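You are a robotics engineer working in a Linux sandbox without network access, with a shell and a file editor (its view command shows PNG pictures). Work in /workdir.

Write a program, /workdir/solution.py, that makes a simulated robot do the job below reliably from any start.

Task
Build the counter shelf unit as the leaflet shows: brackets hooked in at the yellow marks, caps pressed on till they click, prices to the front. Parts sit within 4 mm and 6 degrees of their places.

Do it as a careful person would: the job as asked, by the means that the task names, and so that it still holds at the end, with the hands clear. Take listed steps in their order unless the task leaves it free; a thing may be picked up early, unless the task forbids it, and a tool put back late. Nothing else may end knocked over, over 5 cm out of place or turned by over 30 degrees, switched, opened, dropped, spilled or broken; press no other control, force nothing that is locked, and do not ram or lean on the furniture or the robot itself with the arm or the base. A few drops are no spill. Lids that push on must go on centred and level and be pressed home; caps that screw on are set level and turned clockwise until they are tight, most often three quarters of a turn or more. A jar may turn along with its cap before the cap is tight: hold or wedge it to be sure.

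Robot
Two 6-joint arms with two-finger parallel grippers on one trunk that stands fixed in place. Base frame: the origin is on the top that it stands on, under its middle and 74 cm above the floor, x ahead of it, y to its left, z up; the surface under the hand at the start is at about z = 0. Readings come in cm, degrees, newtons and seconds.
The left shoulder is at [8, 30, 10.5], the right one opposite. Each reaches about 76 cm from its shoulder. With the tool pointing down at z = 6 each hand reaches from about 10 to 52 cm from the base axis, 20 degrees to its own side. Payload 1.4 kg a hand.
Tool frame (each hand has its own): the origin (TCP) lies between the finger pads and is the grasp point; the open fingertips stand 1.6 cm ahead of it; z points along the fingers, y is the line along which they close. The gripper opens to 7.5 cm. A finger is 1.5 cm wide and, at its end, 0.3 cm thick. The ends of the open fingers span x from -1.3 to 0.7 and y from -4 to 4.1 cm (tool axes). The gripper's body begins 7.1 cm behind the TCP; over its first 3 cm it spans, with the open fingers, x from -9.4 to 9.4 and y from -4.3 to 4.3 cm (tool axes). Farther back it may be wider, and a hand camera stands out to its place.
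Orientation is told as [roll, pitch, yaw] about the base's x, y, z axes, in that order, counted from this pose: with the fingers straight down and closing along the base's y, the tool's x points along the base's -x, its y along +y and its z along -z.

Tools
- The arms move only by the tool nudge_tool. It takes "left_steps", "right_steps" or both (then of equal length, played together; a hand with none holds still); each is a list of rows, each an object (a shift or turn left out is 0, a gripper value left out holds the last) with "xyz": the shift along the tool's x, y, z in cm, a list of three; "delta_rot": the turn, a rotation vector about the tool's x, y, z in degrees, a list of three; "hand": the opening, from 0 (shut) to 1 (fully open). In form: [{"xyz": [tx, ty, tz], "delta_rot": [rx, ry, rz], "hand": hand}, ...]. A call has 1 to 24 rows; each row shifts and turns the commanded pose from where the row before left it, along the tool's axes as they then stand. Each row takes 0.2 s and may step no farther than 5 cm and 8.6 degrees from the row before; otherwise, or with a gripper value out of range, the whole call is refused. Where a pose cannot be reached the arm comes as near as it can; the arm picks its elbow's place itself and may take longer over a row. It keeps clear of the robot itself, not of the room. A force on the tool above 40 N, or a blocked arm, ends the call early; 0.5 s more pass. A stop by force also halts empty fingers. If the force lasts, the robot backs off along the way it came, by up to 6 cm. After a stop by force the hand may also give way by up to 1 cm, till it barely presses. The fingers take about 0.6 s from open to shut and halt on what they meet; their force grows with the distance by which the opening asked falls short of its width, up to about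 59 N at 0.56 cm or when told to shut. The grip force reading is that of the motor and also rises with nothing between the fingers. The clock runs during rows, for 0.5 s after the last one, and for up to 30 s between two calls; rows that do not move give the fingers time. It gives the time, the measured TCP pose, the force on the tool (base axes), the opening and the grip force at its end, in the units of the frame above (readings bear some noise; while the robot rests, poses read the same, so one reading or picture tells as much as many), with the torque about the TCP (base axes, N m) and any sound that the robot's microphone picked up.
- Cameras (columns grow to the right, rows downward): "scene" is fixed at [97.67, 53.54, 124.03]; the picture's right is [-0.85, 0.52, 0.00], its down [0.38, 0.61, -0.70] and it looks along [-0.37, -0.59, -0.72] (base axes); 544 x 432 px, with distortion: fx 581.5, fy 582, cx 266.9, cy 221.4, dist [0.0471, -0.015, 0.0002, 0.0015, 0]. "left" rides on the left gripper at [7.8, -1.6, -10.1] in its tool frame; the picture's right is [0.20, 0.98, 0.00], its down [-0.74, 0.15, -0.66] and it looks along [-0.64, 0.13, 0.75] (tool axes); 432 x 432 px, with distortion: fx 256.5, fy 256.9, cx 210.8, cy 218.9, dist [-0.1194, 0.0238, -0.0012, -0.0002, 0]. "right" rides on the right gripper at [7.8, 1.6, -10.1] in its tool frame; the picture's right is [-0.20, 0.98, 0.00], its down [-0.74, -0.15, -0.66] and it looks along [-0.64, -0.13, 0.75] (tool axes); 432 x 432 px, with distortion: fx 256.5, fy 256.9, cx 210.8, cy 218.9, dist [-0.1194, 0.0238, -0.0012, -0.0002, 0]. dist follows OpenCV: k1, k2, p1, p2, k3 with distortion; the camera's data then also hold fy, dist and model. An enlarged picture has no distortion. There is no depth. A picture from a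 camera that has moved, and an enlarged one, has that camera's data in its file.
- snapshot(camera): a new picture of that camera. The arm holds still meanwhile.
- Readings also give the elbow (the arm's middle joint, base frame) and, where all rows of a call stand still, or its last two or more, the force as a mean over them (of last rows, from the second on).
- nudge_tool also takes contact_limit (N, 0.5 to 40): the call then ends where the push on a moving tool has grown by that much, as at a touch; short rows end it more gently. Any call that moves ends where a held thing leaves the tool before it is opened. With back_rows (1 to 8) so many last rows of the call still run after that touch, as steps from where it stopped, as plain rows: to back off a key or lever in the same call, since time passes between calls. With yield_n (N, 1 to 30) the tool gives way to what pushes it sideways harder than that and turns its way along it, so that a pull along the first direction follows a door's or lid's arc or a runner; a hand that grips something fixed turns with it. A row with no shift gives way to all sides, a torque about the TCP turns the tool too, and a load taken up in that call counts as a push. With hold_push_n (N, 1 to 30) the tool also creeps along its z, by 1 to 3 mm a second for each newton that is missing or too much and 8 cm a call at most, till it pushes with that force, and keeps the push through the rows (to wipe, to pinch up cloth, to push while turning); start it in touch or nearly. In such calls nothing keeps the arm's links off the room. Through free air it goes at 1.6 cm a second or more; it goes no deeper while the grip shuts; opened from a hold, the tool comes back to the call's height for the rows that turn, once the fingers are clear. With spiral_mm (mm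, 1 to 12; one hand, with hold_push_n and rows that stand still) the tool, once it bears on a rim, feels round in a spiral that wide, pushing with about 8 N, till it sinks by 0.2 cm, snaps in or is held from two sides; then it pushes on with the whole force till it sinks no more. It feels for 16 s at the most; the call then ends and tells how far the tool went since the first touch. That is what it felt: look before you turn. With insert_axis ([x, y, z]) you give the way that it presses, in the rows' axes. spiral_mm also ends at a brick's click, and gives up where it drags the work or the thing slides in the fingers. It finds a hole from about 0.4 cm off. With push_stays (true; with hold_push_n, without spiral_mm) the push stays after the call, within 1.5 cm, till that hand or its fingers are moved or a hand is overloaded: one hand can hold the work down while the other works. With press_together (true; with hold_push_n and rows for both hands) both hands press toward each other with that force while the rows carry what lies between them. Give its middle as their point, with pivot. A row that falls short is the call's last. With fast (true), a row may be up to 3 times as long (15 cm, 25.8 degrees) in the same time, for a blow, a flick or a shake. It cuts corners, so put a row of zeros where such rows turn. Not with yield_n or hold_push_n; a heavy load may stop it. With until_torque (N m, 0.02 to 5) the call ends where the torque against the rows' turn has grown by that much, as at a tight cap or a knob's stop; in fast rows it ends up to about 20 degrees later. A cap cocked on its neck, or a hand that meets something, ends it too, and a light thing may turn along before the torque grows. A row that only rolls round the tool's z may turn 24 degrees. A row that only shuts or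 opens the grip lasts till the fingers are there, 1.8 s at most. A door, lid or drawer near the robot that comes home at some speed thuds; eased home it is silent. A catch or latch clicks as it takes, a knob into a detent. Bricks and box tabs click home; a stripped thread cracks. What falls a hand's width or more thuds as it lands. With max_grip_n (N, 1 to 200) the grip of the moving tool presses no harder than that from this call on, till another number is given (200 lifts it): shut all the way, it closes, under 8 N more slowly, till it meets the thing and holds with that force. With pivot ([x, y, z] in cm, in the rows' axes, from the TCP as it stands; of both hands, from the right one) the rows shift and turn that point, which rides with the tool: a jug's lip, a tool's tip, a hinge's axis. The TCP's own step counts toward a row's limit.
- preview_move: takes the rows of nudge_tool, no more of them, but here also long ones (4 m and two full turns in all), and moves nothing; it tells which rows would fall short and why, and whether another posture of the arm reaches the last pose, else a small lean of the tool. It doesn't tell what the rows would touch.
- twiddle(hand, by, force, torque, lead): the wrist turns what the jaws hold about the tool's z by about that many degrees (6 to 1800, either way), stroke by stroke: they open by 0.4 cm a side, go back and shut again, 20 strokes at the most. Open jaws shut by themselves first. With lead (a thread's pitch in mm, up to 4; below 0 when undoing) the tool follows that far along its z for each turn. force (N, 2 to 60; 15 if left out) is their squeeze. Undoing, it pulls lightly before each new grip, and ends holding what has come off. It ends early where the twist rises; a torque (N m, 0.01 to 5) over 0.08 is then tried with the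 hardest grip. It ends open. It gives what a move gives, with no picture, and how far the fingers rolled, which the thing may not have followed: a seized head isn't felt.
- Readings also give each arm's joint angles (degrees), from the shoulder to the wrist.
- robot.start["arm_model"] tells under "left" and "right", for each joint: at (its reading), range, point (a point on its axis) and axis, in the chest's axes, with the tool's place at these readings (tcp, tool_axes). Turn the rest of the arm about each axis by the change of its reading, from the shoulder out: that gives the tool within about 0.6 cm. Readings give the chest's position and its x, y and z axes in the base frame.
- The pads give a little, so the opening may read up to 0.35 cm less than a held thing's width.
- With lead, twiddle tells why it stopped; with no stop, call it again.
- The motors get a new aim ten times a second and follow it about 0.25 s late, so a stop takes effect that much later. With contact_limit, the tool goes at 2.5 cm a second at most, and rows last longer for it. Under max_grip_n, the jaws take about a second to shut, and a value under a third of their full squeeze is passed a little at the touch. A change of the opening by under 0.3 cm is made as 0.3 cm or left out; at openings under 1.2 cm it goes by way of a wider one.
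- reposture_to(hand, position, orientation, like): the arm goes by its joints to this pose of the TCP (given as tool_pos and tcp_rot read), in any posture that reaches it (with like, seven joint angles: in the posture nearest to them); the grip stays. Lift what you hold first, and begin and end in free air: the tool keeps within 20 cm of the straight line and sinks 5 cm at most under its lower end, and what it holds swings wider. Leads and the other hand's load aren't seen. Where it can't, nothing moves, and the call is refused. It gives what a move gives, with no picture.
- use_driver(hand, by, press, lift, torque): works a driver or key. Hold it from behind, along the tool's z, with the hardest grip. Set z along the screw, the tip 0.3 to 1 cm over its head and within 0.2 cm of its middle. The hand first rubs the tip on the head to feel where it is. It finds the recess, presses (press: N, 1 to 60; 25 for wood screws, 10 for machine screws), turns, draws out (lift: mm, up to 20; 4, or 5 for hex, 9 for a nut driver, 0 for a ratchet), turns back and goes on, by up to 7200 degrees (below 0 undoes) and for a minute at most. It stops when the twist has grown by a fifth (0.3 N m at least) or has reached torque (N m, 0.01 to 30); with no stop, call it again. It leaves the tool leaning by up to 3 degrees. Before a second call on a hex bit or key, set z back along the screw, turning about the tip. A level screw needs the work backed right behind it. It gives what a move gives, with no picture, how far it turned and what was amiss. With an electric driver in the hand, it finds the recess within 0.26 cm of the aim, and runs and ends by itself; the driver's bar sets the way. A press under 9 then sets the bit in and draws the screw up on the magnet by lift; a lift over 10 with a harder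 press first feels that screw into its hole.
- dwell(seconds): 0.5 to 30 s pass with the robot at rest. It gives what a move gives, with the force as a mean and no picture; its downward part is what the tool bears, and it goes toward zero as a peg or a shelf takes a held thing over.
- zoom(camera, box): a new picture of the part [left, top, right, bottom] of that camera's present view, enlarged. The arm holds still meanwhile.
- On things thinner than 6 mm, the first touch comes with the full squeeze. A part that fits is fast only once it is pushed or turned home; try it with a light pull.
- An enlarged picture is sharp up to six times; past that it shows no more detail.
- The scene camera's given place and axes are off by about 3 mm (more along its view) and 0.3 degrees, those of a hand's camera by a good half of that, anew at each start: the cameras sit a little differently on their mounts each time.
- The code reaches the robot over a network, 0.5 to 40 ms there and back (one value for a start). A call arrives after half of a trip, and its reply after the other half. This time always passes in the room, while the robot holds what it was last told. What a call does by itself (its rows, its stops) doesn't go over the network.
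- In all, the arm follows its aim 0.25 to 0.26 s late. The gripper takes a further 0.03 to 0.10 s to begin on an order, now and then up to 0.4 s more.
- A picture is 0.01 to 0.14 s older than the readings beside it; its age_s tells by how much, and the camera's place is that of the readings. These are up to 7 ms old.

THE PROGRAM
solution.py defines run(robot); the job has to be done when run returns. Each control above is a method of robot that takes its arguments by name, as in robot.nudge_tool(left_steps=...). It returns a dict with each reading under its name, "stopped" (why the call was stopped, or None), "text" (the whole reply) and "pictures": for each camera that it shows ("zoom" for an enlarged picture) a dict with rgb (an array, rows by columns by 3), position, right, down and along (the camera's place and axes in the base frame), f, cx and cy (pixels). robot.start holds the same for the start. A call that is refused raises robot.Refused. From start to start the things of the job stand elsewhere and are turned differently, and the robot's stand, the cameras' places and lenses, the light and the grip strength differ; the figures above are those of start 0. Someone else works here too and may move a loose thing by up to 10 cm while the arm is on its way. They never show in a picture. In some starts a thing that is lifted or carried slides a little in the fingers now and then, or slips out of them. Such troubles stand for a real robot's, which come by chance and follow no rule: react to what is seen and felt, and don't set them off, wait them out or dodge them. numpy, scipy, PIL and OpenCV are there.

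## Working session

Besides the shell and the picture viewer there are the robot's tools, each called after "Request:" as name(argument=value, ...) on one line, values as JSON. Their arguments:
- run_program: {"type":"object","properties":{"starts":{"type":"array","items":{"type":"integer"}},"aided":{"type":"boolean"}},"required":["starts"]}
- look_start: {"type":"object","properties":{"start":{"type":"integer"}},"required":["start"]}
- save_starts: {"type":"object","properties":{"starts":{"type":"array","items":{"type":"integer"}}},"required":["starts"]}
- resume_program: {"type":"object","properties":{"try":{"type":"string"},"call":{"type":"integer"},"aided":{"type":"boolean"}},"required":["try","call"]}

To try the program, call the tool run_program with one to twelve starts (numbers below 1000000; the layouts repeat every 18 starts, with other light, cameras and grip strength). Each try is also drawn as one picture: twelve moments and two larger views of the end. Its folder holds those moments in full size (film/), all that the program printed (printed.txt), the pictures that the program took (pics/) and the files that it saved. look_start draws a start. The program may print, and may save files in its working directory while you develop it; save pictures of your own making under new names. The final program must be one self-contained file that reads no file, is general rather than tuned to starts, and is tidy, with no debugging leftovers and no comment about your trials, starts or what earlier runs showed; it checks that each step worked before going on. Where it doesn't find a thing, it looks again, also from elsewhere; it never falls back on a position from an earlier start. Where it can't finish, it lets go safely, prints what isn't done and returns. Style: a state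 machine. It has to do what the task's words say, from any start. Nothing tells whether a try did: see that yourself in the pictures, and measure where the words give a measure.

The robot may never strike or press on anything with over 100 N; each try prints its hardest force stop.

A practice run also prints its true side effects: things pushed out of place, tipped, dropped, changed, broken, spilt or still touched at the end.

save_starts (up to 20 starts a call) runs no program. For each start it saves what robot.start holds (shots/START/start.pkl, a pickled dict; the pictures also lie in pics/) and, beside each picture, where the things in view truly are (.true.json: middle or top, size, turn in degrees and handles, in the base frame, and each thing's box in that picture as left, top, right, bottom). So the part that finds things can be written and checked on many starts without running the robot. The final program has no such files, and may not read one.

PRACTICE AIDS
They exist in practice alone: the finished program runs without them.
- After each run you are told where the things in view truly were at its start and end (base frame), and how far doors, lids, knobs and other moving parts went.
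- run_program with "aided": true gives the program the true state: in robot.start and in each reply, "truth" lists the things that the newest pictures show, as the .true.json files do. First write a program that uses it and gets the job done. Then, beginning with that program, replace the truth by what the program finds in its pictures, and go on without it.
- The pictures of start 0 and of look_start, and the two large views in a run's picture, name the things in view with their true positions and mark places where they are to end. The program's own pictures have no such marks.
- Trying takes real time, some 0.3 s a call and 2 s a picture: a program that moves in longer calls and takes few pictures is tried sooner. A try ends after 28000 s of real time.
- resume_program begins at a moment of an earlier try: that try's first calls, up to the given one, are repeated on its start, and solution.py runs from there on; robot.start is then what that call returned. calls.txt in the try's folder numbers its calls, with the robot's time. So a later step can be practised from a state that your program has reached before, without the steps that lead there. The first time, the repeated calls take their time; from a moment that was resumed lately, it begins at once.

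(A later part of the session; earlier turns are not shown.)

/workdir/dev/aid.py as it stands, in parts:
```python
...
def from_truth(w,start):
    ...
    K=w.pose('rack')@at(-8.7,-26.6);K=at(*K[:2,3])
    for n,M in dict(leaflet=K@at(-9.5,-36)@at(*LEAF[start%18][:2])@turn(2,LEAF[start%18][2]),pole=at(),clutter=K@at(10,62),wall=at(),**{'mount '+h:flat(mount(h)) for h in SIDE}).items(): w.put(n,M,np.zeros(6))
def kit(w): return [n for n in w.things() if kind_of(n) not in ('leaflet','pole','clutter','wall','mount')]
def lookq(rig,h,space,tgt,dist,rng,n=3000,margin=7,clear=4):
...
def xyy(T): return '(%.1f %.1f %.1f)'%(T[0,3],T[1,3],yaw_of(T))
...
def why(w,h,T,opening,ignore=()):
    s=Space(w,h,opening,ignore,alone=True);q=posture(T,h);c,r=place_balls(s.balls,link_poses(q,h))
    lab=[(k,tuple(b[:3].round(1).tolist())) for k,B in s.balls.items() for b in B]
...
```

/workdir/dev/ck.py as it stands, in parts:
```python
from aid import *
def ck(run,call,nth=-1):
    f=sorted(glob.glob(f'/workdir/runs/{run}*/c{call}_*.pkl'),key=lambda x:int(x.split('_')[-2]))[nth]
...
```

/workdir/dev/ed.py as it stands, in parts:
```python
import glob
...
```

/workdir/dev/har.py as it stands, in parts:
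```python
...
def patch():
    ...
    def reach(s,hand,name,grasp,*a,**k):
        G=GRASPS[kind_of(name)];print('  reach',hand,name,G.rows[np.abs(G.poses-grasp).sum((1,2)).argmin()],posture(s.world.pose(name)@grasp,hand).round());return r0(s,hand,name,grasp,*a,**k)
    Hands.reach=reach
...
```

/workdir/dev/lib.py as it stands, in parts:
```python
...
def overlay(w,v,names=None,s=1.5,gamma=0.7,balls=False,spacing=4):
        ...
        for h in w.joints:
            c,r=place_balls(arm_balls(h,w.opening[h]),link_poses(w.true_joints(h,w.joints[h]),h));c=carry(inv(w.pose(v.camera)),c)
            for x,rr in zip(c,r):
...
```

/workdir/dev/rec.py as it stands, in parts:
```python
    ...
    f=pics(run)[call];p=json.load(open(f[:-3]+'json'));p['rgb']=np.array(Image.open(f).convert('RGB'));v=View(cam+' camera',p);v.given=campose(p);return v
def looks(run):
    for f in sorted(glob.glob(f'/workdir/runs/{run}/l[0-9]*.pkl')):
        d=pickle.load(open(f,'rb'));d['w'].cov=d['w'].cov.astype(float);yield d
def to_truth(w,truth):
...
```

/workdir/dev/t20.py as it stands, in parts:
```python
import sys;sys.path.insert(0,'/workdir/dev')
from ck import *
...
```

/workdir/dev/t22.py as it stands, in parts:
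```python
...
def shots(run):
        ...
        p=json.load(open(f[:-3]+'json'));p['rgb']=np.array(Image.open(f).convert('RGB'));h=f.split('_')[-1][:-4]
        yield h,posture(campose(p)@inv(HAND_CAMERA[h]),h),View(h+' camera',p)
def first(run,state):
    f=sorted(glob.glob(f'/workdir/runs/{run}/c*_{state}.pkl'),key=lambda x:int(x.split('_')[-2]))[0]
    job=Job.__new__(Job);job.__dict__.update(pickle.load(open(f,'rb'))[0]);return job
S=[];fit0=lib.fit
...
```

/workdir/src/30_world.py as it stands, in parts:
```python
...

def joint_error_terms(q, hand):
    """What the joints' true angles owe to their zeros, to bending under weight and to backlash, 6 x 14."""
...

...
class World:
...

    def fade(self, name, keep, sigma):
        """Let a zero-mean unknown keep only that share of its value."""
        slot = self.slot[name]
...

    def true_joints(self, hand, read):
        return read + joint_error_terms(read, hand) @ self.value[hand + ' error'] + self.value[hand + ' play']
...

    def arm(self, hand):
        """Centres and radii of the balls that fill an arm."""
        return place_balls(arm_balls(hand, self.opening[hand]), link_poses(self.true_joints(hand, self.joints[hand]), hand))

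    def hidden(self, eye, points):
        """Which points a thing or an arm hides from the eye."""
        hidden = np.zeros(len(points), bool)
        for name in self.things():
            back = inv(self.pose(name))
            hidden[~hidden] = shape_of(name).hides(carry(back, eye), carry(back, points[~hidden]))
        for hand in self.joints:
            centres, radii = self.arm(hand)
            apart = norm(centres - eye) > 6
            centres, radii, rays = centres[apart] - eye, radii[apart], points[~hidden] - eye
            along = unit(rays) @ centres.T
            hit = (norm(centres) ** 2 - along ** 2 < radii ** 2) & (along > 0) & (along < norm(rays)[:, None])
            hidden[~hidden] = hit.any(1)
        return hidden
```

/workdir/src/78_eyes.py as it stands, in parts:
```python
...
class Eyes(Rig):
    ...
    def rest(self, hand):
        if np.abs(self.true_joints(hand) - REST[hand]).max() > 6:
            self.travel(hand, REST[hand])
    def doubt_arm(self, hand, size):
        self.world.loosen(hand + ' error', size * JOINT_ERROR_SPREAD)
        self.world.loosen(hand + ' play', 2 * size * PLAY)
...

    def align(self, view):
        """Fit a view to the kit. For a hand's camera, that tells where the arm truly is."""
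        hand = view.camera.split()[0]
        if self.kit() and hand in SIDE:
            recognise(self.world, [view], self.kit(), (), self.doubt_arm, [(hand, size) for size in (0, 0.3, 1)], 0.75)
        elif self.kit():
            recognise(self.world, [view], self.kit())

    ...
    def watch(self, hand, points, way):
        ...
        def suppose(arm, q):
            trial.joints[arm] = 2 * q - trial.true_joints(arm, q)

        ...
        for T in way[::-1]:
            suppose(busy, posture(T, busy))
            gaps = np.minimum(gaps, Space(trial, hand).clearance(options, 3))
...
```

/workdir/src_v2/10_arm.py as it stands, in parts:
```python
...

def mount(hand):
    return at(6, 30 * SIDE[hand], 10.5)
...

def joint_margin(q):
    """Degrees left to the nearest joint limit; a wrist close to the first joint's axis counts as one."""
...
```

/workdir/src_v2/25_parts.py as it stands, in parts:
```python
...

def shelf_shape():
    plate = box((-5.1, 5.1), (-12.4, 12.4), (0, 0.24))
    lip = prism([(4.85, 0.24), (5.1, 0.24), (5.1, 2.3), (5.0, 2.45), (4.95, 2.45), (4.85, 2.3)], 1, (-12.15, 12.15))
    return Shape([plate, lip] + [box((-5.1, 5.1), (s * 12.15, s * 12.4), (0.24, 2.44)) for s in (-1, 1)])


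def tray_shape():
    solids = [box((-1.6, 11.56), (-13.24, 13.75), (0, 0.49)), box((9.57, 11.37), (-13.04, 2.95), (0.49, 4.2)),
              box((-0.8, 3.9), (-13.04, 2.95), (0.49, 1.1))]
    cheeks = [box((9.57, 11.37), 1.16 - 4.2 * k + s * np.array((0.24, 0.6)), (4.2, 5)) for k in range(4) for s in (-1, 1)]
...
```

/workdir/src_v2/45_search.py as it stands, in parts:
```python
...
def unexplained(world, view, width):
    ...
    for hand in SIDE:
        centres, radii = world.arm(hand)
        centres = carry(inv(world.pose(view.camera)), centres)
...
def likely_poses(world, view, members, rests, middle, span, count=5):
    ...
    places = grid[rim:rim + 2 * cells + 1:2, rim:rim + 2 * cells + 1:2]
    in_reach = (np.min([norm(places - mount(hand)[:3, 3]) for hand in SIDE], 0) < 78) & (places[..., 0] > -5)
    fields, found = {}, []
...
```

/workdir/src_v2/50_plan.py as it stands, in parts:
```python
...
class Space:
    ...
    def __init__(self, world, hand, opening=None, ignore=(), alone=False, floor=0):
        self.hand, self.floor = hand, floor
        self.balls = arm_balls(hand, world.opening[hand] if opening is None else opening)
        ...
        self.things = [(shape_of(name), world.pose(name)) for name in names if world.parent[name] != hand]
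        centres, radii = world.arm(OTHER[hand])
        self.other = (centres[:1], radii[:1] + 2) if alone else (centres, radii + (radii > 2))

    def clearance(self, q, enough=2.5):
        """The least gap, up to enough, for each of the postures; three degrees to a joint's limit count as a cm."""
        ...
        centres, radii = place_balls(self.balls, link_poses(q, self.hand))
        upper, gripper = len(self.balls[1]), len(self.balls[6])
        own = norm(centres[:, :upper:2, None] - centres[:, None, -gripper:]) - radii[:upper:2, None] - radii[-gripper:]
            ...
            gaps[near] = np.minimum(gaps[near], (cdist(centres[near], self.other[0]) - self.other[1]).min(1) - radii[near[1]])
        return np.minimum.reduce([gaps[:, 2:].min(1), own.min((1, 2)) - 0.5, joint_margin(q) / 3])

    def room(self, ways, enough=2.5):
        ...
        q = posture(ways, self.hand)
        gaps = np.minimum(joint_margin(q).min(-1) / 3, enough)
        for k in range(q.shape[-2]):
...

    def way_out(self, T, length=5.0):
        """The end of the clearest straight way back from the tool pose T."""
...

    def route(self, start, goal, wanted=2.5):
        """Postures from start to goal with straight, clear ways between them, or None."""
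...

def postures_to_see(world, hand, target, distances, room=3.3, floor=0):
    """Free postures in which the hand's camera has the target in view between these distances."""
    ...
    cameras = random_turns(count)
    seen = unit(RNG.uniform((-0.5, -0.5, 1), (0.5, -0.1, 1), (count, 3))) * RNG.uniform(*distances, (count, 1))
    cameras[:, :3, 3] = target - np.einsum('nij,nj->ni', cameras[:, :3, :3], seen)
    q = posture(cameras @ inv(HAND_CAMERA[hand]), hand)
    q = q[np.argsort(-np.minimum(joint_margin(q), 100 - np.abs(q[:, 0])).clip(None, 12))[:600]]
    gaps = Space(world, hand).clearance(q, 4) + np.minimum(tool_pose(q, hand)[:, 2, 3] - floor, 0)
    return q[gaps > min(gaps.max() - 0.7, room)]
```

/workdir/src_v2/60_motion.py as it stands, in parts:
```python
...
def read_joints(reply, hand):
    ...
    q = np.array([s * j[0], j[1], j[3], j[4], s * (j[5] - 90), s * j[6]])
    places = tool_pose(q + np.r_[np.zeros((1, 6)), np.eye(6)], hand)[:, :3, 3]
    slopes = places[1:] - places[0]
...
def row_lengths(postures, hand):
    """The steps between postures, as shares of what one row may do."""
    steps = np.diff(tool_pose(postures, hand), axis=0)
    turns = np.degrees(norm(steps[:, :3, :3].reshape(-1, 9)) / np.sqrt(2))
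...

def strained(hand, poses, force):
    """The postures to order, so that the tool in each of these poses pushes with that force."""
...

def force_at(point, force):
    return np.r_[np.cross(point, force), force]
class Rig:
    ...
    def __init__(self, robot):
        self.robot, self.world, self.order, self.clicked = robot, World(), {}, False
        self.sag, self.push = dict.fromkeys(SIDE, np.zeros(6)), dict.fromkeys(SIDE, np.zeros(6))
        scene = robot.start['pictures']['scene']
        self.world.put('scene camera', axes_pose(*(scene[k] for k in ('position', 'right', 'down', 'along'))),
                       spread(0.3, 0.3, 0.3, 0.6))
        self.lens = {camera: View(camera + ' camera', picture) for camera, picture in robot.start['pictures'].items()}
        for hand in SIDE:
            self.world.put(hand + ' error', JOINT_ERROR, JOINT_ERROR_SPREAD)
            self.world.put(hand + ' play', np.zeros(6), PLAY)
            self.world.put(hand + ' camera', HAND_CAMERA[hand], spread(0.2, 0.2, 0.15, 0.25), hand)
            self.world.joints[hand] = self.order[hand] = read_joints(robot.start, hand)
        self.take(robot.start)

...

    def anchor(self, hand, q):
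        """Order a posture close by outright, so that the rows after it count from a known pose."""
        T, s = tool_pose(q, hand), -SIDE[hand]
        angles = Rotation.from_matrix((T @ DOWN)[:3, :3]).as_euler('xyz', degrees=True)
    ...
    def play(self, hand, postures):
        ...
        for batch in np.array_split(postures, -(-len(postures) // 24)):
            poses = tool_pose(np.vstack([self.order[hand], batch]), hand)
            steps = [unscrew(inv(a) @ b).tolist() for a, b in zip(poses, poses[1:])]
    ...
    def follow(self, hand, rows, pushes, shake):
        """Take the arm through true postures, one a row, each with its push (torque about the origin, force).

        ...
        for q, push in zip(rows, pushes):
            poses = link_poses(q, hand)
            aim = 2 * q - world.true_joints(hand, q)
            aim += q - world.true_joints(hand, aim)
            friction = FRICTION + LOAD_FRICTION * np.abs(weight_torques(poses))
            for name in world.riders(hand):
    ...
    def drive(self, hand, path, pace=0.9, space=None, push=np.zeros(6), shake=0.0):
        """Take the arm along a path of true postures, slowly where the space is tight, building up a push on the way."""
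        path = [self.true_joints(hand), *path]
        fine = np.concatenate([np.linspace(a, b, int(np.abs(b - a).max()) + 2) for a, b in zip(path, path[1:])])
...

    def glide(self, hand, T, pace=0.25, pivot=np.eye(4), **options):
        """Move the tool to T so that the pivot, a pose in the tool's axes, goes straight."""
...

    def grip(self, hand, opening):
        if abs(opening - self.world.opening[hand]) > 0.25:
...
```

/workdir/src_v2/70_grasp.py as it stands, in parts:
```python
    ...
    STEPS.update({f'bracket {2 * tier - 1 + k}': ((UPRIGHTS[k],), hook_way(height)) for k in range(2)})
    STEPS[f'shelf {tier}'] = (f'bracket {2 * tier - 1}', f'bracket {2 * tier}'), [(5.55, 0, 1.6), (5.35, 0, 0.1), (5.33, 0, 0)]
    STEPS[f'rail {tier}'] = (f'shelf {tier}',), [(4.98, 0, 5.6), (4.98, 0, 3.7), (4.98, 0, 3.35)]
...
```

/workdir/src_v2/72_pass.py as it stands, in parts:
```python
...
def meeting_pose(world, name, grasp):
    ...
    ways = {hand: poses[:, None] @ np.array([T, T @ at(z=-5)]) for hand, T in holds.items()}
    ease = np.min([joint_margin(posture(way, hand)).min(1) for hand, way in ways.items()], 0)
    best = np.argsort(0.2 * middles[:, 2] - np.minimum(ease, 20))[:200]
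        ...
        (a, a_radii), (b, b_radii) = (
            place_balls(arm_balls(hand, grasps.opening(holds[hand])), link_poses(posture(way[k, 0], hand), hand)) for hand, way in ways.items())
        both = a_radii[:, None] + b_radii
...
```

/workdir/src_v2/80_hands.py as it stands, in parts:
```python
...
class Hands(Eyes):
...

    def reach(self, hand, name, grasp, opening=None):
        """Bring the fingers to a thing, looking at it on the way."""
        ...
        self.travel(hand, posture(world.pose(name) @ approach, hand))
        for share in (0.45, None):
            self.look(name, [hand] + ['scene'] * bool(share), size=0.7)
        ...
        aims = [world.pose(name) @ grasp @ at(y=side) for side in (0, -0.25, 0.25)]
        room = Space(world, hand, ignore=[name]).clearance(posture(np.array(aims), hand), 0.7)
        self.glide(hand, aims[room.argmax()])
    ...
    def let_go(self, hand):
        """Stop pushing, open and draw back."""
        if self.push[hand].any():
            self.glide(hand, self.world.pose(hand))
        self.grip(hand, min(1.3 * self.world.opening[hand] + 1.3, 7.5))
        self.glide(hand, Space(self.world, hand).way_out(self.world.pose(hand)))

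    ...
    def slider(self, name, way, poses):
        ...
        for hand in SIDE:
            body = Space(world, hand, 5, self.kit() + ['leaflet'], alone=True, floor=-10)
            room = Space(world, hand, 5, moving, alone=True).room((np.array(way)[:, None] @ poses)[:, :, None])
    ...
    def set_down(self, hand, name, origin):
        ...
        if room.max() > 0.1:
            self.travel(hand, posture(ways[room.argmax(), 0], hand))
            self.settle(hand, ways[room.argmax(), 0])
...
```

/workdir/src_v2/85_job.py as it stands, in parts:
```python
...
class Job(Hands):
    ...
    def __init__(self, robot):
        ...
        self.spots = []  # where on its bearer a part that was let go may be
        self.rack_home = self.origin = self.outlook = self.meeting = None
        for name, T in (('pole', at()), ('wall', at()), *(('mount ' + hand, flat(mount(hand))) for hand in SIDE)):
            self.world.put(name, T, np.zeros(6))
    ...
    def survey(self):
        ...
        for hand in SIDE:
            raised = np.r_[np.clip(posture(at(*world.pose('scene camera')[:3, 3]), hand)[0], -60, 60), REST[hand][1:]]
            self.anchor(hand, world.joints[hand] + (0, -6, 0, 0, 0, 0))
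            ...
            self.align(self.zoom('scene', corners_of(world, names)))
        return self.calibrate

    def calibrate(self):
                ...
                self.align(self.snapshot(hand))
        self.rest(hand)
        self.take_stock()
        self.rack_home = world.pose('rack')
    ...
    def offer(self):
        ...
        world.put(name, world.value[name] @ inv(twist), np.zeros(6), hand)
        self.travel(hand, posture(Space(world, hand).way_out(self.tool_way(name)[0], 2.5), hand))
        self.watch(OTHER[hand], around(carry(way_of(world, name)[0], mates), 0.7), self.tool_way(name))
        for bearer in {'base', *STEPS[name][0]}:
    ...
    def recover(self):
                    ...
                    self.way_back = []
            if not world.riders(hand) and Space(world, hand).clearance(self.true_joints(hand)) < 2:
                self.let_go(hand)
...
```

View /workdir/tmp/a.png

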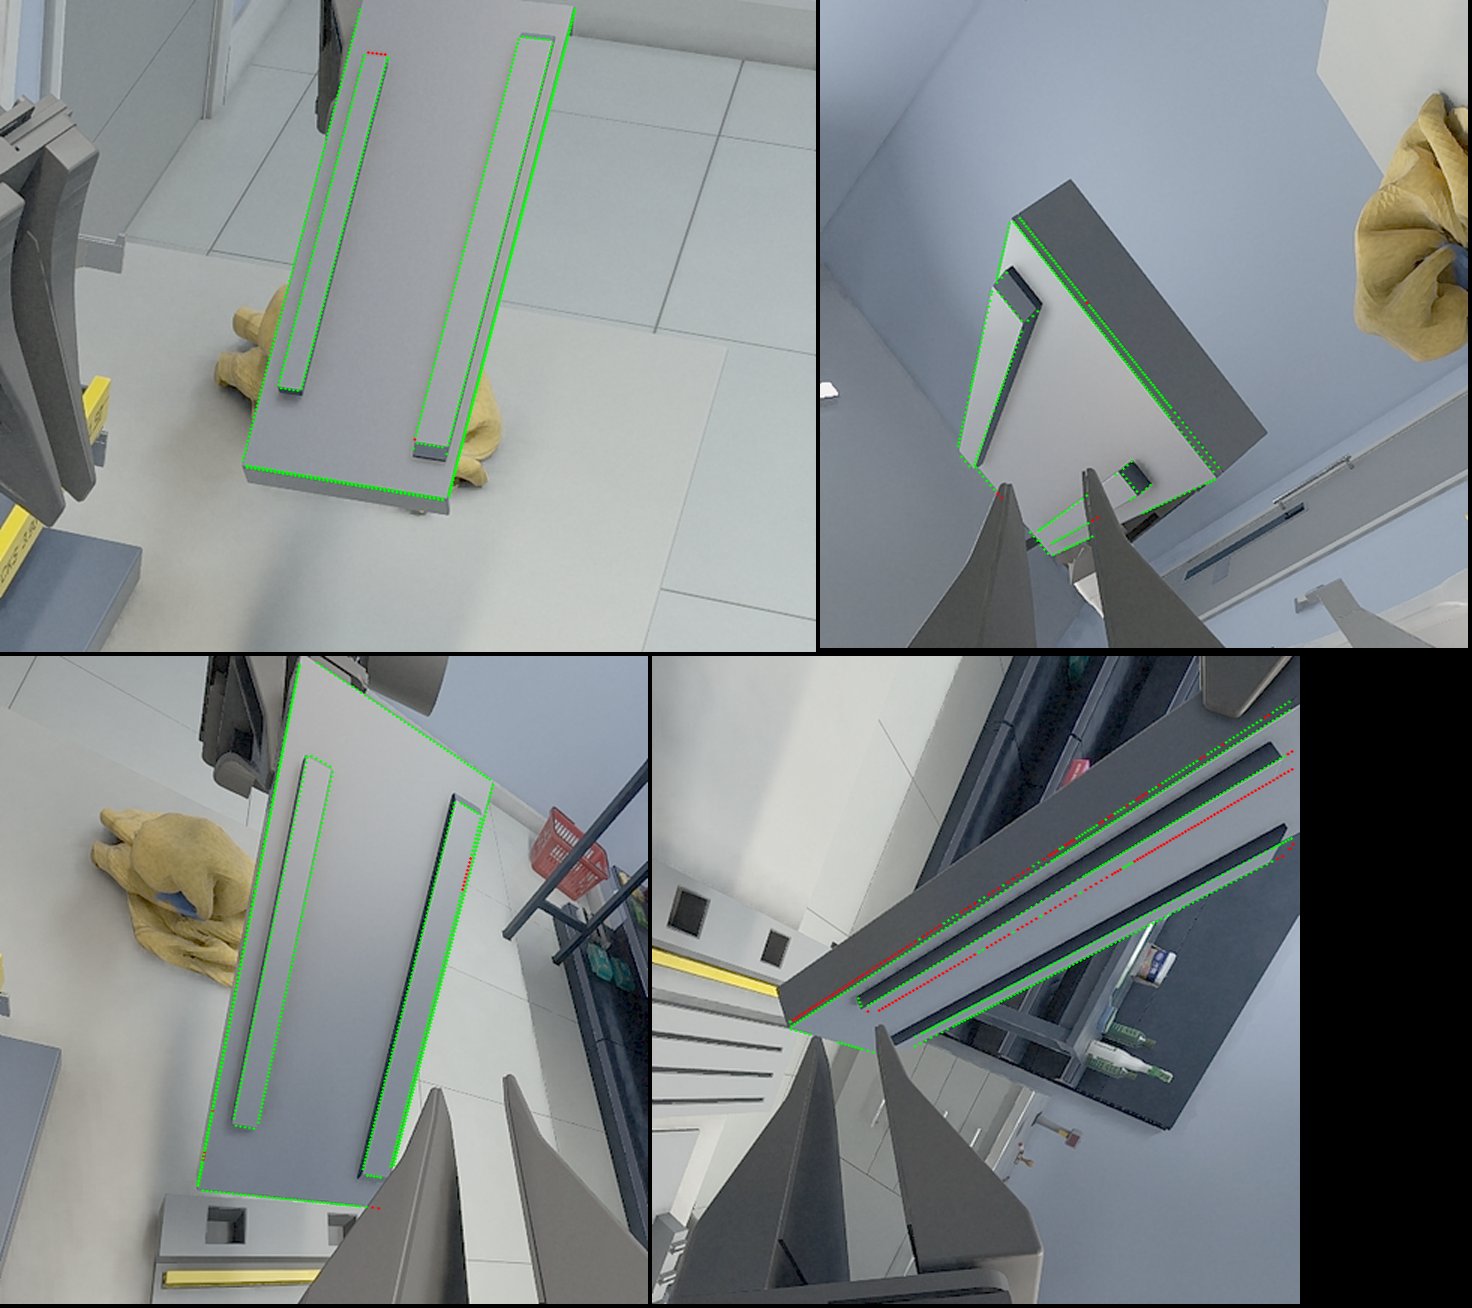

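```bash
cd /workdir && rm -rf src_v3 && cp -r src src_v3 && cat > /tmp/e.py <<'E'
import sys;sys.path.insert(0,'/workdir/dev')
from ed import sub
sub('10',('def mount(hand)','def joint_margin'),'''class Arm:
    """An arm's chain of links, from the pose of its foot and the angles at which its joints read zero."""

    def __init__(self, foot, zeros=0.0):
        self.foot, self.zeros = foot, zeros

    def links(self, q):
        """Poses of the six links and of the tool, for one posture or an array of them."""
        poses, T, angles = [], self.foot, q + self.zeros
        for i in range(6):
            T = T @ LINKS[i] @ turn(AXES[i], angles[..., i])
            poses.append(T)
        return poses + [T @ TCP]

    def tool(self, q):
        return self.links(q)[6]

    def posture(self, T):
        """Joint angles for tool poses. What is too far away gets an elbow angle beyond its limit."""
        T = inv(self.foot) @ T @ inv(TCP)
        swing = np.arctan2(T[..., 1, 3], T[..., 0, 3])
        R = turn(2, -np.degrees(swing)) @ T
        pitch = (np.arctan2(R[..., 0, 2], R[..., 2, 2]) + np.pi / 4) % (2 * np.pi) - np.pi / 4
        out, up = R[..., 0, 3] - 2 - 7.4 * np.sin(pitch), R[..., 2, 3] - 7.4 * np.cos(pitch)
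        upper, fore = 26.4, np.hypot(6, 24.5)
        bend = np.arccos(np.clip((out ** 2 + up ** 2 - upper ** 2 - fore ** 2) / (2 * upper * fore), -1, 1))
        shoulder = np.arctan2(out, up) - np.arctan2(fore * np.sin(bend), upper + fore * np.cos(bend))
        elbow = bend + np.arctan2(6, 24.5)
        wrist = pitch - shoulder - elbow, np.arcsin(np.clip(-R[..., 1, 2], -1, 1)), np.arctan2(R[..., 1, 0], R[..., 1, 1])
        return np.degrees(np.stack([swing, shoulder, elbow, *wrist], -1)) - self.zeros


RECKONED = {hand: Arm(at(6, 30 * side, 10.5)) for hand, side in SIDE.items()}  # the arms as the robot takes them to be


''')
sub('25',('def shelf_shape','def tray_shape'),'''def shelf_shape():
    plate = box((-5.1, 5.1), (-12.4, 12.4), (0, 0.24))
    lip = prism([(4.85, 0.24), (5.1, 0.24), (5.1, 2.3), (5.0, 2.45), (4.95, 2.45), (4.85, 2.3)], 1, (-12.15, 12.15))
    sides = [box((-5.1, 5.1), (s * 12.15, s * 12.4), (0.24, 2.44)) for s in (-1, 1)]
    ribs = [prism(mirrored([(10.67, 0), (10.67, -0.3), (10.2, -0.8)]), 0, (-4.57, -2.97)), box((3.02, 4.2), (-8.6, 8.6), (-0.8, 0))]
    return Shape([plate, lip, *sides, *ribs])


''')
sub('30',('def joint_error_terms','PLAY ='),'''def bend_terms(q):
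    """What the four middle joints' angles owe to bending under weight and to backlash, 6 x 8."""
    torques = weight_torques(Arm(at()).links(q))
    return np.c_[np.diag(torques)[:, 1:5], np.diag(np.tanh(torques / 0.05))[:, 1:5]]


BEND, BEND_SPREAD = np.array([[0.05, 0.04, 0.35, 0.4, 0.23, 0.2, 0.16, 0.14], [0.02, 0.03, 0.12, 0.15, 0.08, 0.08, 0.07, 0.06]])
ZEROS_SPREAD = np.array([0.8, 0.5, 0.5, 2.2, 2.2, 2.6])
''',('    def fade','        """Let a zero'),'''    def observe(self, name, point, sigma):
        """Take up that the origin of a pose lies at this point."""
        T, twists = self.frame(name)
        slopes = twists[3:] + np.cross(twists[:3].T, T[:3, 3]).T
        gain = self.cov @ slopes.T @ inv(slopes @ self.cov @ slopes.T + sigma ** 2 * np.eye(3))
        self.shift(gain @ (point - T[:3, 3]))
        self.cov = self.cov - gain @ slopes @ self.cov

    def fade(self, name, keep, sigma):
''',('    def true_joints','    def hidden'),'''    def arm(self, hand):
        return Arm(self.value[hand + ' foot'], self.value[hand + ' zeros'])

    def give(self, hand, read):
        """By how much the joints bend and wobble at these readings."""
        return bend_terms(read) @ self.value[hand + ' bend'] + self.value[hand + ' play']

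    def posture(self, hand):
        return self.joints[hand] + self.give(hand, self.joints[hand])

    def frame(self, name):
        """The pose of a thing, tool or camera, and its twist for a unit of each unknown."""
        if name is None:
            return np.eye(4), np.zeros((6, len(self.cov)))
        if name in SIDE:
            poses, twists = self.arm(name).links(self.posture(name)), self.frame(name + ' foot')[1]
            twists[:, self.slot[name + ' play']] = twists[:, self.slot[name + ' zeros']] = joint_twists(poses)
            twists[:, self.slot[name + ' bend']] = joint_twists(poses) @ bend_terms(self.joints[name])
            return poses[6], twists
        T, twists = self.frame(self.parent[name])
        twists[:, self.slot[name]] = body_twists(T) / np.diag(body_twists(at()))
        return T @ self.value[name], twists

    def pose(self, name):
        if name in SIDE:
            return self.arm(name).tool(self.posture(name))
        return np.eye(4) if name is None else self.pose(self.parent[name]) @ self.value[name]

    def balls(self, hand):
        """Centres and radii of the balls that fill an arm."""
        return place_balls(arm_balls(hand, self.opening[hand]), self.arm(hand).links(self.posture(hand)))

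''','centres, radii = self.arm(hand)','centres, radii = self.balls(hand)','radii[apart], points','1.15 * radii[apart], points')
sub('45','world.arm(hand)','world.balls(hand)','norm(places - mount(hand)[:3, 3]) for hand in SIDE','norm(places - arm.foot[:3, 3]) for arm in RECKONED.values()')
sub('50','self.hand, self.floor = hand, floor','self.arm, self.floor = world.arm(hand), floor','world.arm(OTHER[hand])','world.balls(OTHER[hand])',
('    def clearance','        upper, gr'),'''    def gap(self, q, enough=2.5):
        """The least gap, up to enough, for each of the postures."""
        centres, radii = place_balls(self.balls, self.arm.links(np.atleast_2d(q)))
''',('        return np.minimum.reduce([gaps[:, 2:]','        gaps = np.minimum(joint_m'),'''        return np.minimum(gaps[:, 2:].min(1), own.min((1, 2)) - 0.5)

    def clearance(self, q, enough=2.5):
        """The same, where three degrees to a joint's limit count as a cm."""
        return np.minimum(self.gap(q, enough), joint_margin(q) / 3)

    def room(self, ways, enough=2.5):
        """The least clearance along each of the ways; a way is a row of tool poses."""
        q = self.arm.posture(ways)
''',('    def way_out','    def route'),'',
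'def postures_to_see','''def way_out(world, hand, T, length=5.0, towards=None):
    """The end of the clearest short way from the tool pose T, best of all one that leaves nothing between the fingers."""
    steps = RNG.normal(size=(160, 6)) * np.repeat([(0, 0, 0, 1, 0, 1), (0, 12, 0, 1, 0, 1), (0, 0, 0, 1, 0.4, 1), (6, 8, 6, 1, 0.5, 1)], 40, 0)
    wish = -UP if towards is None else towards @ T[:3, :3]
    steps[0] = 0
    steps[:, 3:] = length * unit(steps[:, 3:] + wish)
    ways = np.array([[T @ screw(share * step) for share in np.linspace(0.1, 1, 8)] for step in steps])
    q = world.arm(hand).posture(ways)
    gaps, margins = Space(world, hand).gap(q.reshape(-1, 6)).reshape(len(q), -1), joint_margin(q)
    merits = gaps.min(1) + 0.5 * gaps.clip(None, 0.7).mean(1) + 0.3 * Space(world, hand, 0).gap(q[:, -1])
    merits += 0.5 * margins.clip(None, 1).mean(1) + 0.03 * margins[:, -1].clip(None, 6)
    return ways[np.argmax(merits + 0.1 * unit(steps[:, 3:]) @ wish - 0.005 * norm(steps[:, :3])), -1]


def postures_to_see''','(-0.5, -0.5, 1), (0.5, -0.1, 1)','(-0.5, -0.55, 1), (0.5, -0.15, 1)',
'posture(cameras @ inv(HAND_CAMERA[hand]), hand)','world.arm(hand).posture(cameras @ inv(HAND_CAMERA[hand]))','tool_pose(q, hand)[:, 2, 3]','world.arm(hand).tool(q)[:, 2, 3]')
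sub('60','tool_pose(q + np.r_[np.zeros((1, 6)), np.eye(6)], hand)','RECKONED[hand].tool(q + np.r_[np.zeros((1, 6)), np.eye(6)])',
'tool_pose(postures, hand)','RECKONED[hand].tool(postures)',
('def strained','def force_at'),'''def strained(arm, poses, force):
    """The postures to order, so that the tool in each of these poses pushes with that force."""
    q = arm.posture(poses)
    work = arm.tool(q[:, None] + np.r_[np.zeros((1, 6)), np.eye(6)])[..., :3, 3] @ force
    return q + COMPLIANCE * np.degrees(work[:, 1:] - work[:, :1])


''',("        for hand in SIDE:\n            self.world.put(hand + ' error'","        self.take(robot.start)"),'''        for hand, arm in RECKONED.items():
            world.put(hand + ' foot', arm.foot, np.array([0.25, 1, 0, 1.2, 0.6, 0.4]))
            world.put(hand + ' zeros', np.zeros(6), ZEROS_SPREAD)
            world.put(hand + ' bend', BEND, BEND_SPREAD)
            world.put(hand + ' play', np.zeros(6), np.zeros(6))
            world.put(hand + ' camera', HAND_CAMERA[hand], spread(0.2, 0.2, 0.15, 0.25), hand)
            for x, z in ((40, 11), (25, 5), (35, 25)):  # an arm's readings are set true for the tool pointing down ahead of it
                world.joints[hand] = arm.posture(at(x, arm.foot[1, 3], z) @ DOWN)
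                world.observe(hand, (x, arm.foot[1, 3], z), 0.12)
            world.loosen(hand + ' play', PLAY)
            world.joints[hand] = self.order[hand] = read_joints(robot.start, hand)
''',"        self.robot, self.world, self.order, self.clicked = robot, World(), {}, False\n","        self.world = world = World()\n        self.robot, self.order, self.clicked = robot, {}, False\n",
"        self.world.put('scene camera', axes_pose(*(scene[k] for k in ('position', 'right', 'down', 'along'))),\n                       spread(0.3, 0.3, 0.3, 0.6))",
"        world.put('scene camera', axes_pose(*(scene[k] for k in ('position', 'right', 'down', 'along'))), spread(0.3, 0.3, 0.3, 0.6))",
('    def true_joints','    def anchor'),'','tool_pose(q, hand), -SIDE','RECKONED[hand].tool(q), -SIDE',
'tool_pose(np.vstack([self.order[hand], batch]), hand)','RECKONED[hand].tool(np.vstack([self.order[hand], batch]))',
('            poses = link_poses(q, hand)','            friction ='),'''            poses = world.arm(hand).links(q)
            aim = q - world.give(hand, q - world.give(hand, q))
''','through true postures','through postures','path of true postures','path of postures','path = [self.true_joints(hand), *path]','path = [self.world.posture(hand), *path]',
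('    def glide','    def grip'),'''    def glide(self, hand, T, pace=0.25, **options):
        """Move the tool straight to T."""
        path = self.world.arm(hand).posture(np.array([between(self.world.pose(hand), T, share) for share in np.linspace(0.1, 1, 10)]))
        if joint_margin(path).min() < -4:
            raise Trouble(f'the {hand} arm cannot reach')
        return self.drive(hand, path.clip(LOW, HIGH), pace, **options)

    def relax(self, hand):
        """Stop pushing."""
        if self.push[hand].any() or np.abs(self.order[hand] - self.world.joints[hand]).max() > MOST_LAG:
            self.glide(hand, self.world.pose(hand))

    def learn_sag(self, hand, lag, gain):
        """Take up how far the arm fell short in what should be free air."""
        if np.abs(lag).max() > MOST_LAG:
            self.relax(hand)
            raise Trouble(f'something holds the {hand} arm back')
        self.sag[hand] = (self.sag[hand] + gain * lag.clip(-1, 1)).clip(-1.5, 1.5)

    def settle(self, hand, T, points=((0, 0, 0),), within=0.1):
        """In free air, bring the tool to T, till these points of it are that close to their places."""
        for gain in (0.7, 0.5, 0.4, 0.4, 0.3, 0.3):
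            if norm(carry(T, points) - carry(self.world.pose(hand), points)).max() < within:
                break
            self.learn_sag(hand, self.glide(hand, T), gain)

    def travel(self, hand, q):
        """Go to the posture q round whatever is in the way."""
        space, start = Space(self.world, hand), self.world.posture(hand)
        path = space.route(start, q) or space.route(start, q, 1.0)
        if not path:
            raise Trouble(f'the {hand} arm has no clear way')
        self.learn_sag(hand, self.drive(hand, path[1:], space=space), 0.7)

''','SHAKE =','MOST_LAG = 3  # in free air a joint never stays this far behind\nSHAKE =')
sub('70','[(5.55, 0, 1.6)','[(5.6, 0, 1.9)')
sub('72','joint_margin(posture(way, hand))','joint_margin(world.arm(hand).posture(way))',
("    ease =","    best ="),"    postures = {hand: world.arm(hand).posture(way) for hand, way in ways.items()}\n    ease = np.min([joint_margin(q).min(1) for q in postures.values()], 0)\n",
"link_poses(posture(way[k, 0], hand), hand)) for hand, way in ways.items())","world.arm(hand).links(q[k, 0])) for hand, q in postures.items())")
sub('78','self.true_joints(hand) - REST','self.world.posture(hand) - REST',
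"self.world.loosen(hand + ' error', size * JOINT_ERROR_SPREAD)","self.world.loosen(hand + ' zeros', 0.7 * size * ZEROS_SPREAD)",
"2 * q - trial.true_joints(arm, q)","q - trial.give(arm, q)","posture(T, busy)","trial.arm(busy).posture(T)")
sub('80',('    def reach','        for share in (0.45'),'''    def move_to(self, hand, T):
        self.travel(hand, self.world.arm(hand).posture(T))

    def set_fingers(self, hand, opening):
        """Open or shut the empty fingers, where they meet nothing."""
        world = self.world
        if abs(opening - world.opening[hand]) > 0.25:
            if min(Space(world, hand, width).gap(world.posture(hand)) for width in np.linspace(world.opening[hand], opening, 5)) < 1:
                self.rest(hand)
            self.grip(hand, opening)

    def reach(self, hand, name, grasp, opening=None):
        """Bring the fingers to a thing, looking at it on the way."""
        world = self.world
        self.set_fingers(hand, GRASPS[kind_of(name)].opening(grasp) if opening is None else opening)
        approach = inv(world.pose(name)) @ way_out(world, hand, world.pose(name) @ grasp)
        self.move_to(hand, world.pose(name) @ approach)
''','posture(np.array(aims), hand)','world.arm(hand).posture(np.array(aims))',
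('        if self.push[hand].any():','        self.grip(hand, min(1.3'),'        self.relax(hand)\n',
'Space(self.world, hand).way_out(self.world.pose(hand))','way_out(self.world, hand, self.world.pose(hand))',
("            body = Space","            merit ="),'''            arm, body = world.arm(hand), Space(world, hand, 5, self.kit() + ['leaflet'], alone=True, floor=-10)
            body.arm = RECKONED[hand]  # the robot refuses orders that would take it into itself
            room = Space(world, hand, 5, moving, alone=True).room((np.array(way)[:, None] @ poses)[:, :, None])
            room[0] = GRASPS[name].room(world, hand, name, way[:1], poses)[0]
            orders, harder = (np.array([strained(arm, T @ poses, size * force) for T, force in zip(way, [forces[0], *forces])])
                              for size in (1, 1.5))
            strain = np.abs(orders - arm.posture(np.array(way)[:, None] @ poses)).max(-1)
            fine = np.minimum.accumulate((room > 0.4) & (strain < MOST_STRAIN) & [body.clearance(q) > 0.3 for q in orders])
            room = np.minimum(room, [body.gap(q) + 1 for q in harder]) + RNG.uniform(0, 0.5, len(poses))
''','self.travel(hand, posture(ways[room.argmax(), 0], hand))','self.move_to(hand, ways[room.argmax(), 0])')
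sub('85',"flat(mount(hand))) for hand in SIDE","flat(RECKONED[hand].foot)) for hand in SIDE",
"posture(at(*world.pose('scene camera')[:3, 3]), hand)[0]","RECKONED[hand].posture(world.pose('scene camera'))[0]",
"        return self.calibrate\n","        self.doubt_all(1)\n        return self.calibrate\n",
("        for hand in SIDE:\n            self.rest(OTHER[hand])\n            seen","        self.rest(hand)\n        self.take_stock()"),'''        for hand, seen in self.sightings.items():
            self.rest(OTHER[hand])
            for name in ('rack', 'base', 'rack', 'tray' if hand == 'right' else 'rack') * 3:
                if len(seen) < 6:
                    options = postures_to_see(world, hand, corners_of(world, ['rack', name, name]).mean(0), (28, 50))
                    q = options[RNG.choice(cdist(options, seen).min(1).argsort()[len(options) // 2:])]
                    self.travel(hand, q)
                    if self.align(self.snapshot(hand)):
                        seen.append(q)
                    else:
                        self.take_stock()
''',"        self.rack_home = self.origin","        self.sightings = {hand: [REST[hand]] for hand in SIDE}  # the postures from which the arms have been measured\n        self.rack_home = self.origin",
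"        self.travel(hand, posture(Space(world, hand).way_out(self.tool_way(name)[0], 2.5), hand))\n",
"        start, entered, _ = self.tool_way(name)\n        self.move_to(hand, way_out(world, hand, start, 2.5, unit((start - entered)[:3, 3])))\n",
"Space(world, hand).clearance(self.true_joints(hand)) < 2","Space(world, hand, 0).gap(world.posture(hand)) < 2",
"        for hand in SIDE:\n            for name in world.riders(hand):\n                if not self.holds","        for hand in SIDE:\n            self.relax(hand)\n            for name in world.riders(hand):\n                if not self.holds")
sub('78',("    def align","    def look"),'''    def align(self, view):
        """Fit a view to the kit. For a hand's camera, that tells where the arm truly is."""
        hand = view.camera.split()[0]
        doubts = (self.doubt_arm, [(hand, size) for size in (0, 0.3, 1)], 0.75) if hand in SIDE else ()
        return self.kit() and recognise(self.world, [view], self.kit(), (), *doubts)

''')
E
python /tmp/e.py; grep -n "true_joints\|link_poses\|tool_pose\|[^.f_] posture(\|mount(" src/*.py; cat dev/t24mid.py dev/t20.py | head -40
```

```text
src/80_hands.py:114:        self.follow(hand, posture(np.array(poses), hand), [force_at(middle, force * (direction + 0.5 * side)) for side in sides], 0.5)
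src/85_job.py:172:        self.travel(giver, posture(meeting @ inv(world.value[name]), giver))
MID={'upright':(0,0,13.5),'panel':(0,0,3.5),'cap':(0,0,0.8),'bracket':(5,0,-2.3),'shelf':(0,0,0.8),'rail':(0,0,-1.3)}
import sys;sys.path.insert(0,'/workdir/dev')
from ck import *
def near(w,hand,k=5):
    balls=arm_balls(hand,w.opening[hand]);c,r=w.arm(hand);ids=[(l,tuple(b.round(1))) for l,bs in balls.items() for b in bs];out=[]
    for n in w.things():
        if w.parent[n]==hand or n.startswith('mount'): continue
        d=shape_of(n).distance(carry(inv(w.pose(n)),c))-r;out.append((round(d.min(),2),n,ids[d.argmin()]))
    c2,r2=w.arm(OTHER[hand]);d=(cdist(c,c2)-r2).min(1)-r;out.append((round(d.min(),2),'arm',ids[d.argmin()]))
    for o in sorted(out)[:k]: print('   ',o[0],o[1],o[2][0],[float(x) for x in o[2][1]])
if __name__=='__main__':
  for run,call in (('050_start105',853),('050_start105',896),('050_start108',815),('050_start108',817)):
    j=ck(run,call);w=j.world;print(run,call,j.true_joints('right').round(),'cap in tool',carry(inv(w.pose('right'))@w.pose('cap 1'),(0,0,1.4)).round(1));near(w,'right')
```

```bash
cd /workdir && cat > /tmp/e.py <<'E'
import sys;sys.path.insert(0,'/workdir/dev')
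from ed import sub
sub('80','posture(np.array(poses), hand), [force_at(middle, force * (direction + 0.5 * side)) for side in sides], 0.5)','self.world.arm(hand).posture(np.array(poses)), pushes, 0.5)',
'        self.follow(hand, self.world.arm','        pushes = [force_at(middle, force * (direction + 0.5 * side)) for side in sides]\n        self.follow(hand, self.world.arm')
sub('85','self.travel(giver, posture(meeting @ inv(world.value[name]), giver))','self.move_to(giver, meeting @ inv(world.value[name]))')
sub('dev/lib.py','place_balls(arm_balls(h,w.opening[h]),link_poses(w.true_joints(h,w.joints[h]),h))','w.balls(h)')
sub('dev/aid.py','flat(mount(h))','flat(RECKONED[h].foot)','q=posture(T,h);c,r=place_balls(s.balls,link_poses(q,h))','q=s.arm.posture(T);c,r=place_balls(s.balls,s.arm.links(q))',
'def kit(w)','''def upgrade(w):
    for h in SIDE:
        if h+' foot' not in w.value:
            w.put(h+' foot',RECKONED[h].foot,np.zeros(6));e=w.value.pop(h+' error');s=w.slot.pop(h+' error').start
            w.value[h+' zeros'],w.value[h+' bend']=e[:6],e[6:];w.slot[h+' zeros'],w.slot[h+' bend']=slice(s,s+6),slice(s+6,s+14)
    return w
def kit(w)''')
sub('dev/t20.py','w.arm(hand)','w.balls(hand)','w.arm(OTHER[hand])','w.balls(OTHER[hand])')
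sub('dev/ck.py',';return job',';upgrade(job.world);return job')
sub('dev/t22.py',';return job',';upgrade(job.world);return job','posture(campose(p)@inv(HAND_CAMERA[h]),h)','RECKONED[h].posture(campose(p)@inv(HAND_CAMERA[h]))')
sub('dev/rec.py',"astype(float);yield d","astype(float);upgrade(d['w']);yield d")
sub('dev/har.py','posture(s.world.pose(name)@grasp,hand)','s.world.arm(hand).posture(s.world.pose(name)@grasp)')
E
python /tmp/e.py; cat > dev/t34.py <<'E'
from rec import *
ims=[]
for st in (103,105,108,110):
    run='050_start%d'%st;j=first(run,'calibrate');w=j.world;n=int(sorted(glob.glob(f'runs/{run}/c*_2_calibrate.pkl'))[0].split('/c')[-1].split('_')[0]);v=view(run,n,'scene')
    c=(w.pose('shelf 1')+w.pose('shelf 2'))[:3,3]/2;print(st,xyy(w.pose('shelf 1')),xyy(w.pose('shelf 2')),w.pose('shelf 1')[2,3])
    g=box(c[0]+np.arange(-16,16,1/14),c[1]+np.arange(-16,16,1/14),(.65,)).reshape(448,448,3)
    im=v.colours(v.pixels(carry(inv(w.pose('scene camera')),g)));im=np.clip((im-np.median(im[:8]))*3+170,0,255).astype(np.uint8)
    for k in range(0,448,14): im[k,::14]=(255,0,0)
    im[224,::2]=im[::2,224]=(0,255,0);ims.append(im)
tile(ims,4)
E
python dev/t34.py
```

```text
103 (36.5 -73.1 90.7) (36.4 -59.3 90.3) 1.3615989623827986
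105 (37.4 -61.7 89.9) (37.5 -49.2 89.9) 1.3920843673971939
108 (41.5 -70.9 89.9) (41.5 -58.6 89.9) 1.4269319236072082
110 (37.0 -49.6 90.4) (37.1 -62.1 90.4) 1.389348842216035
```

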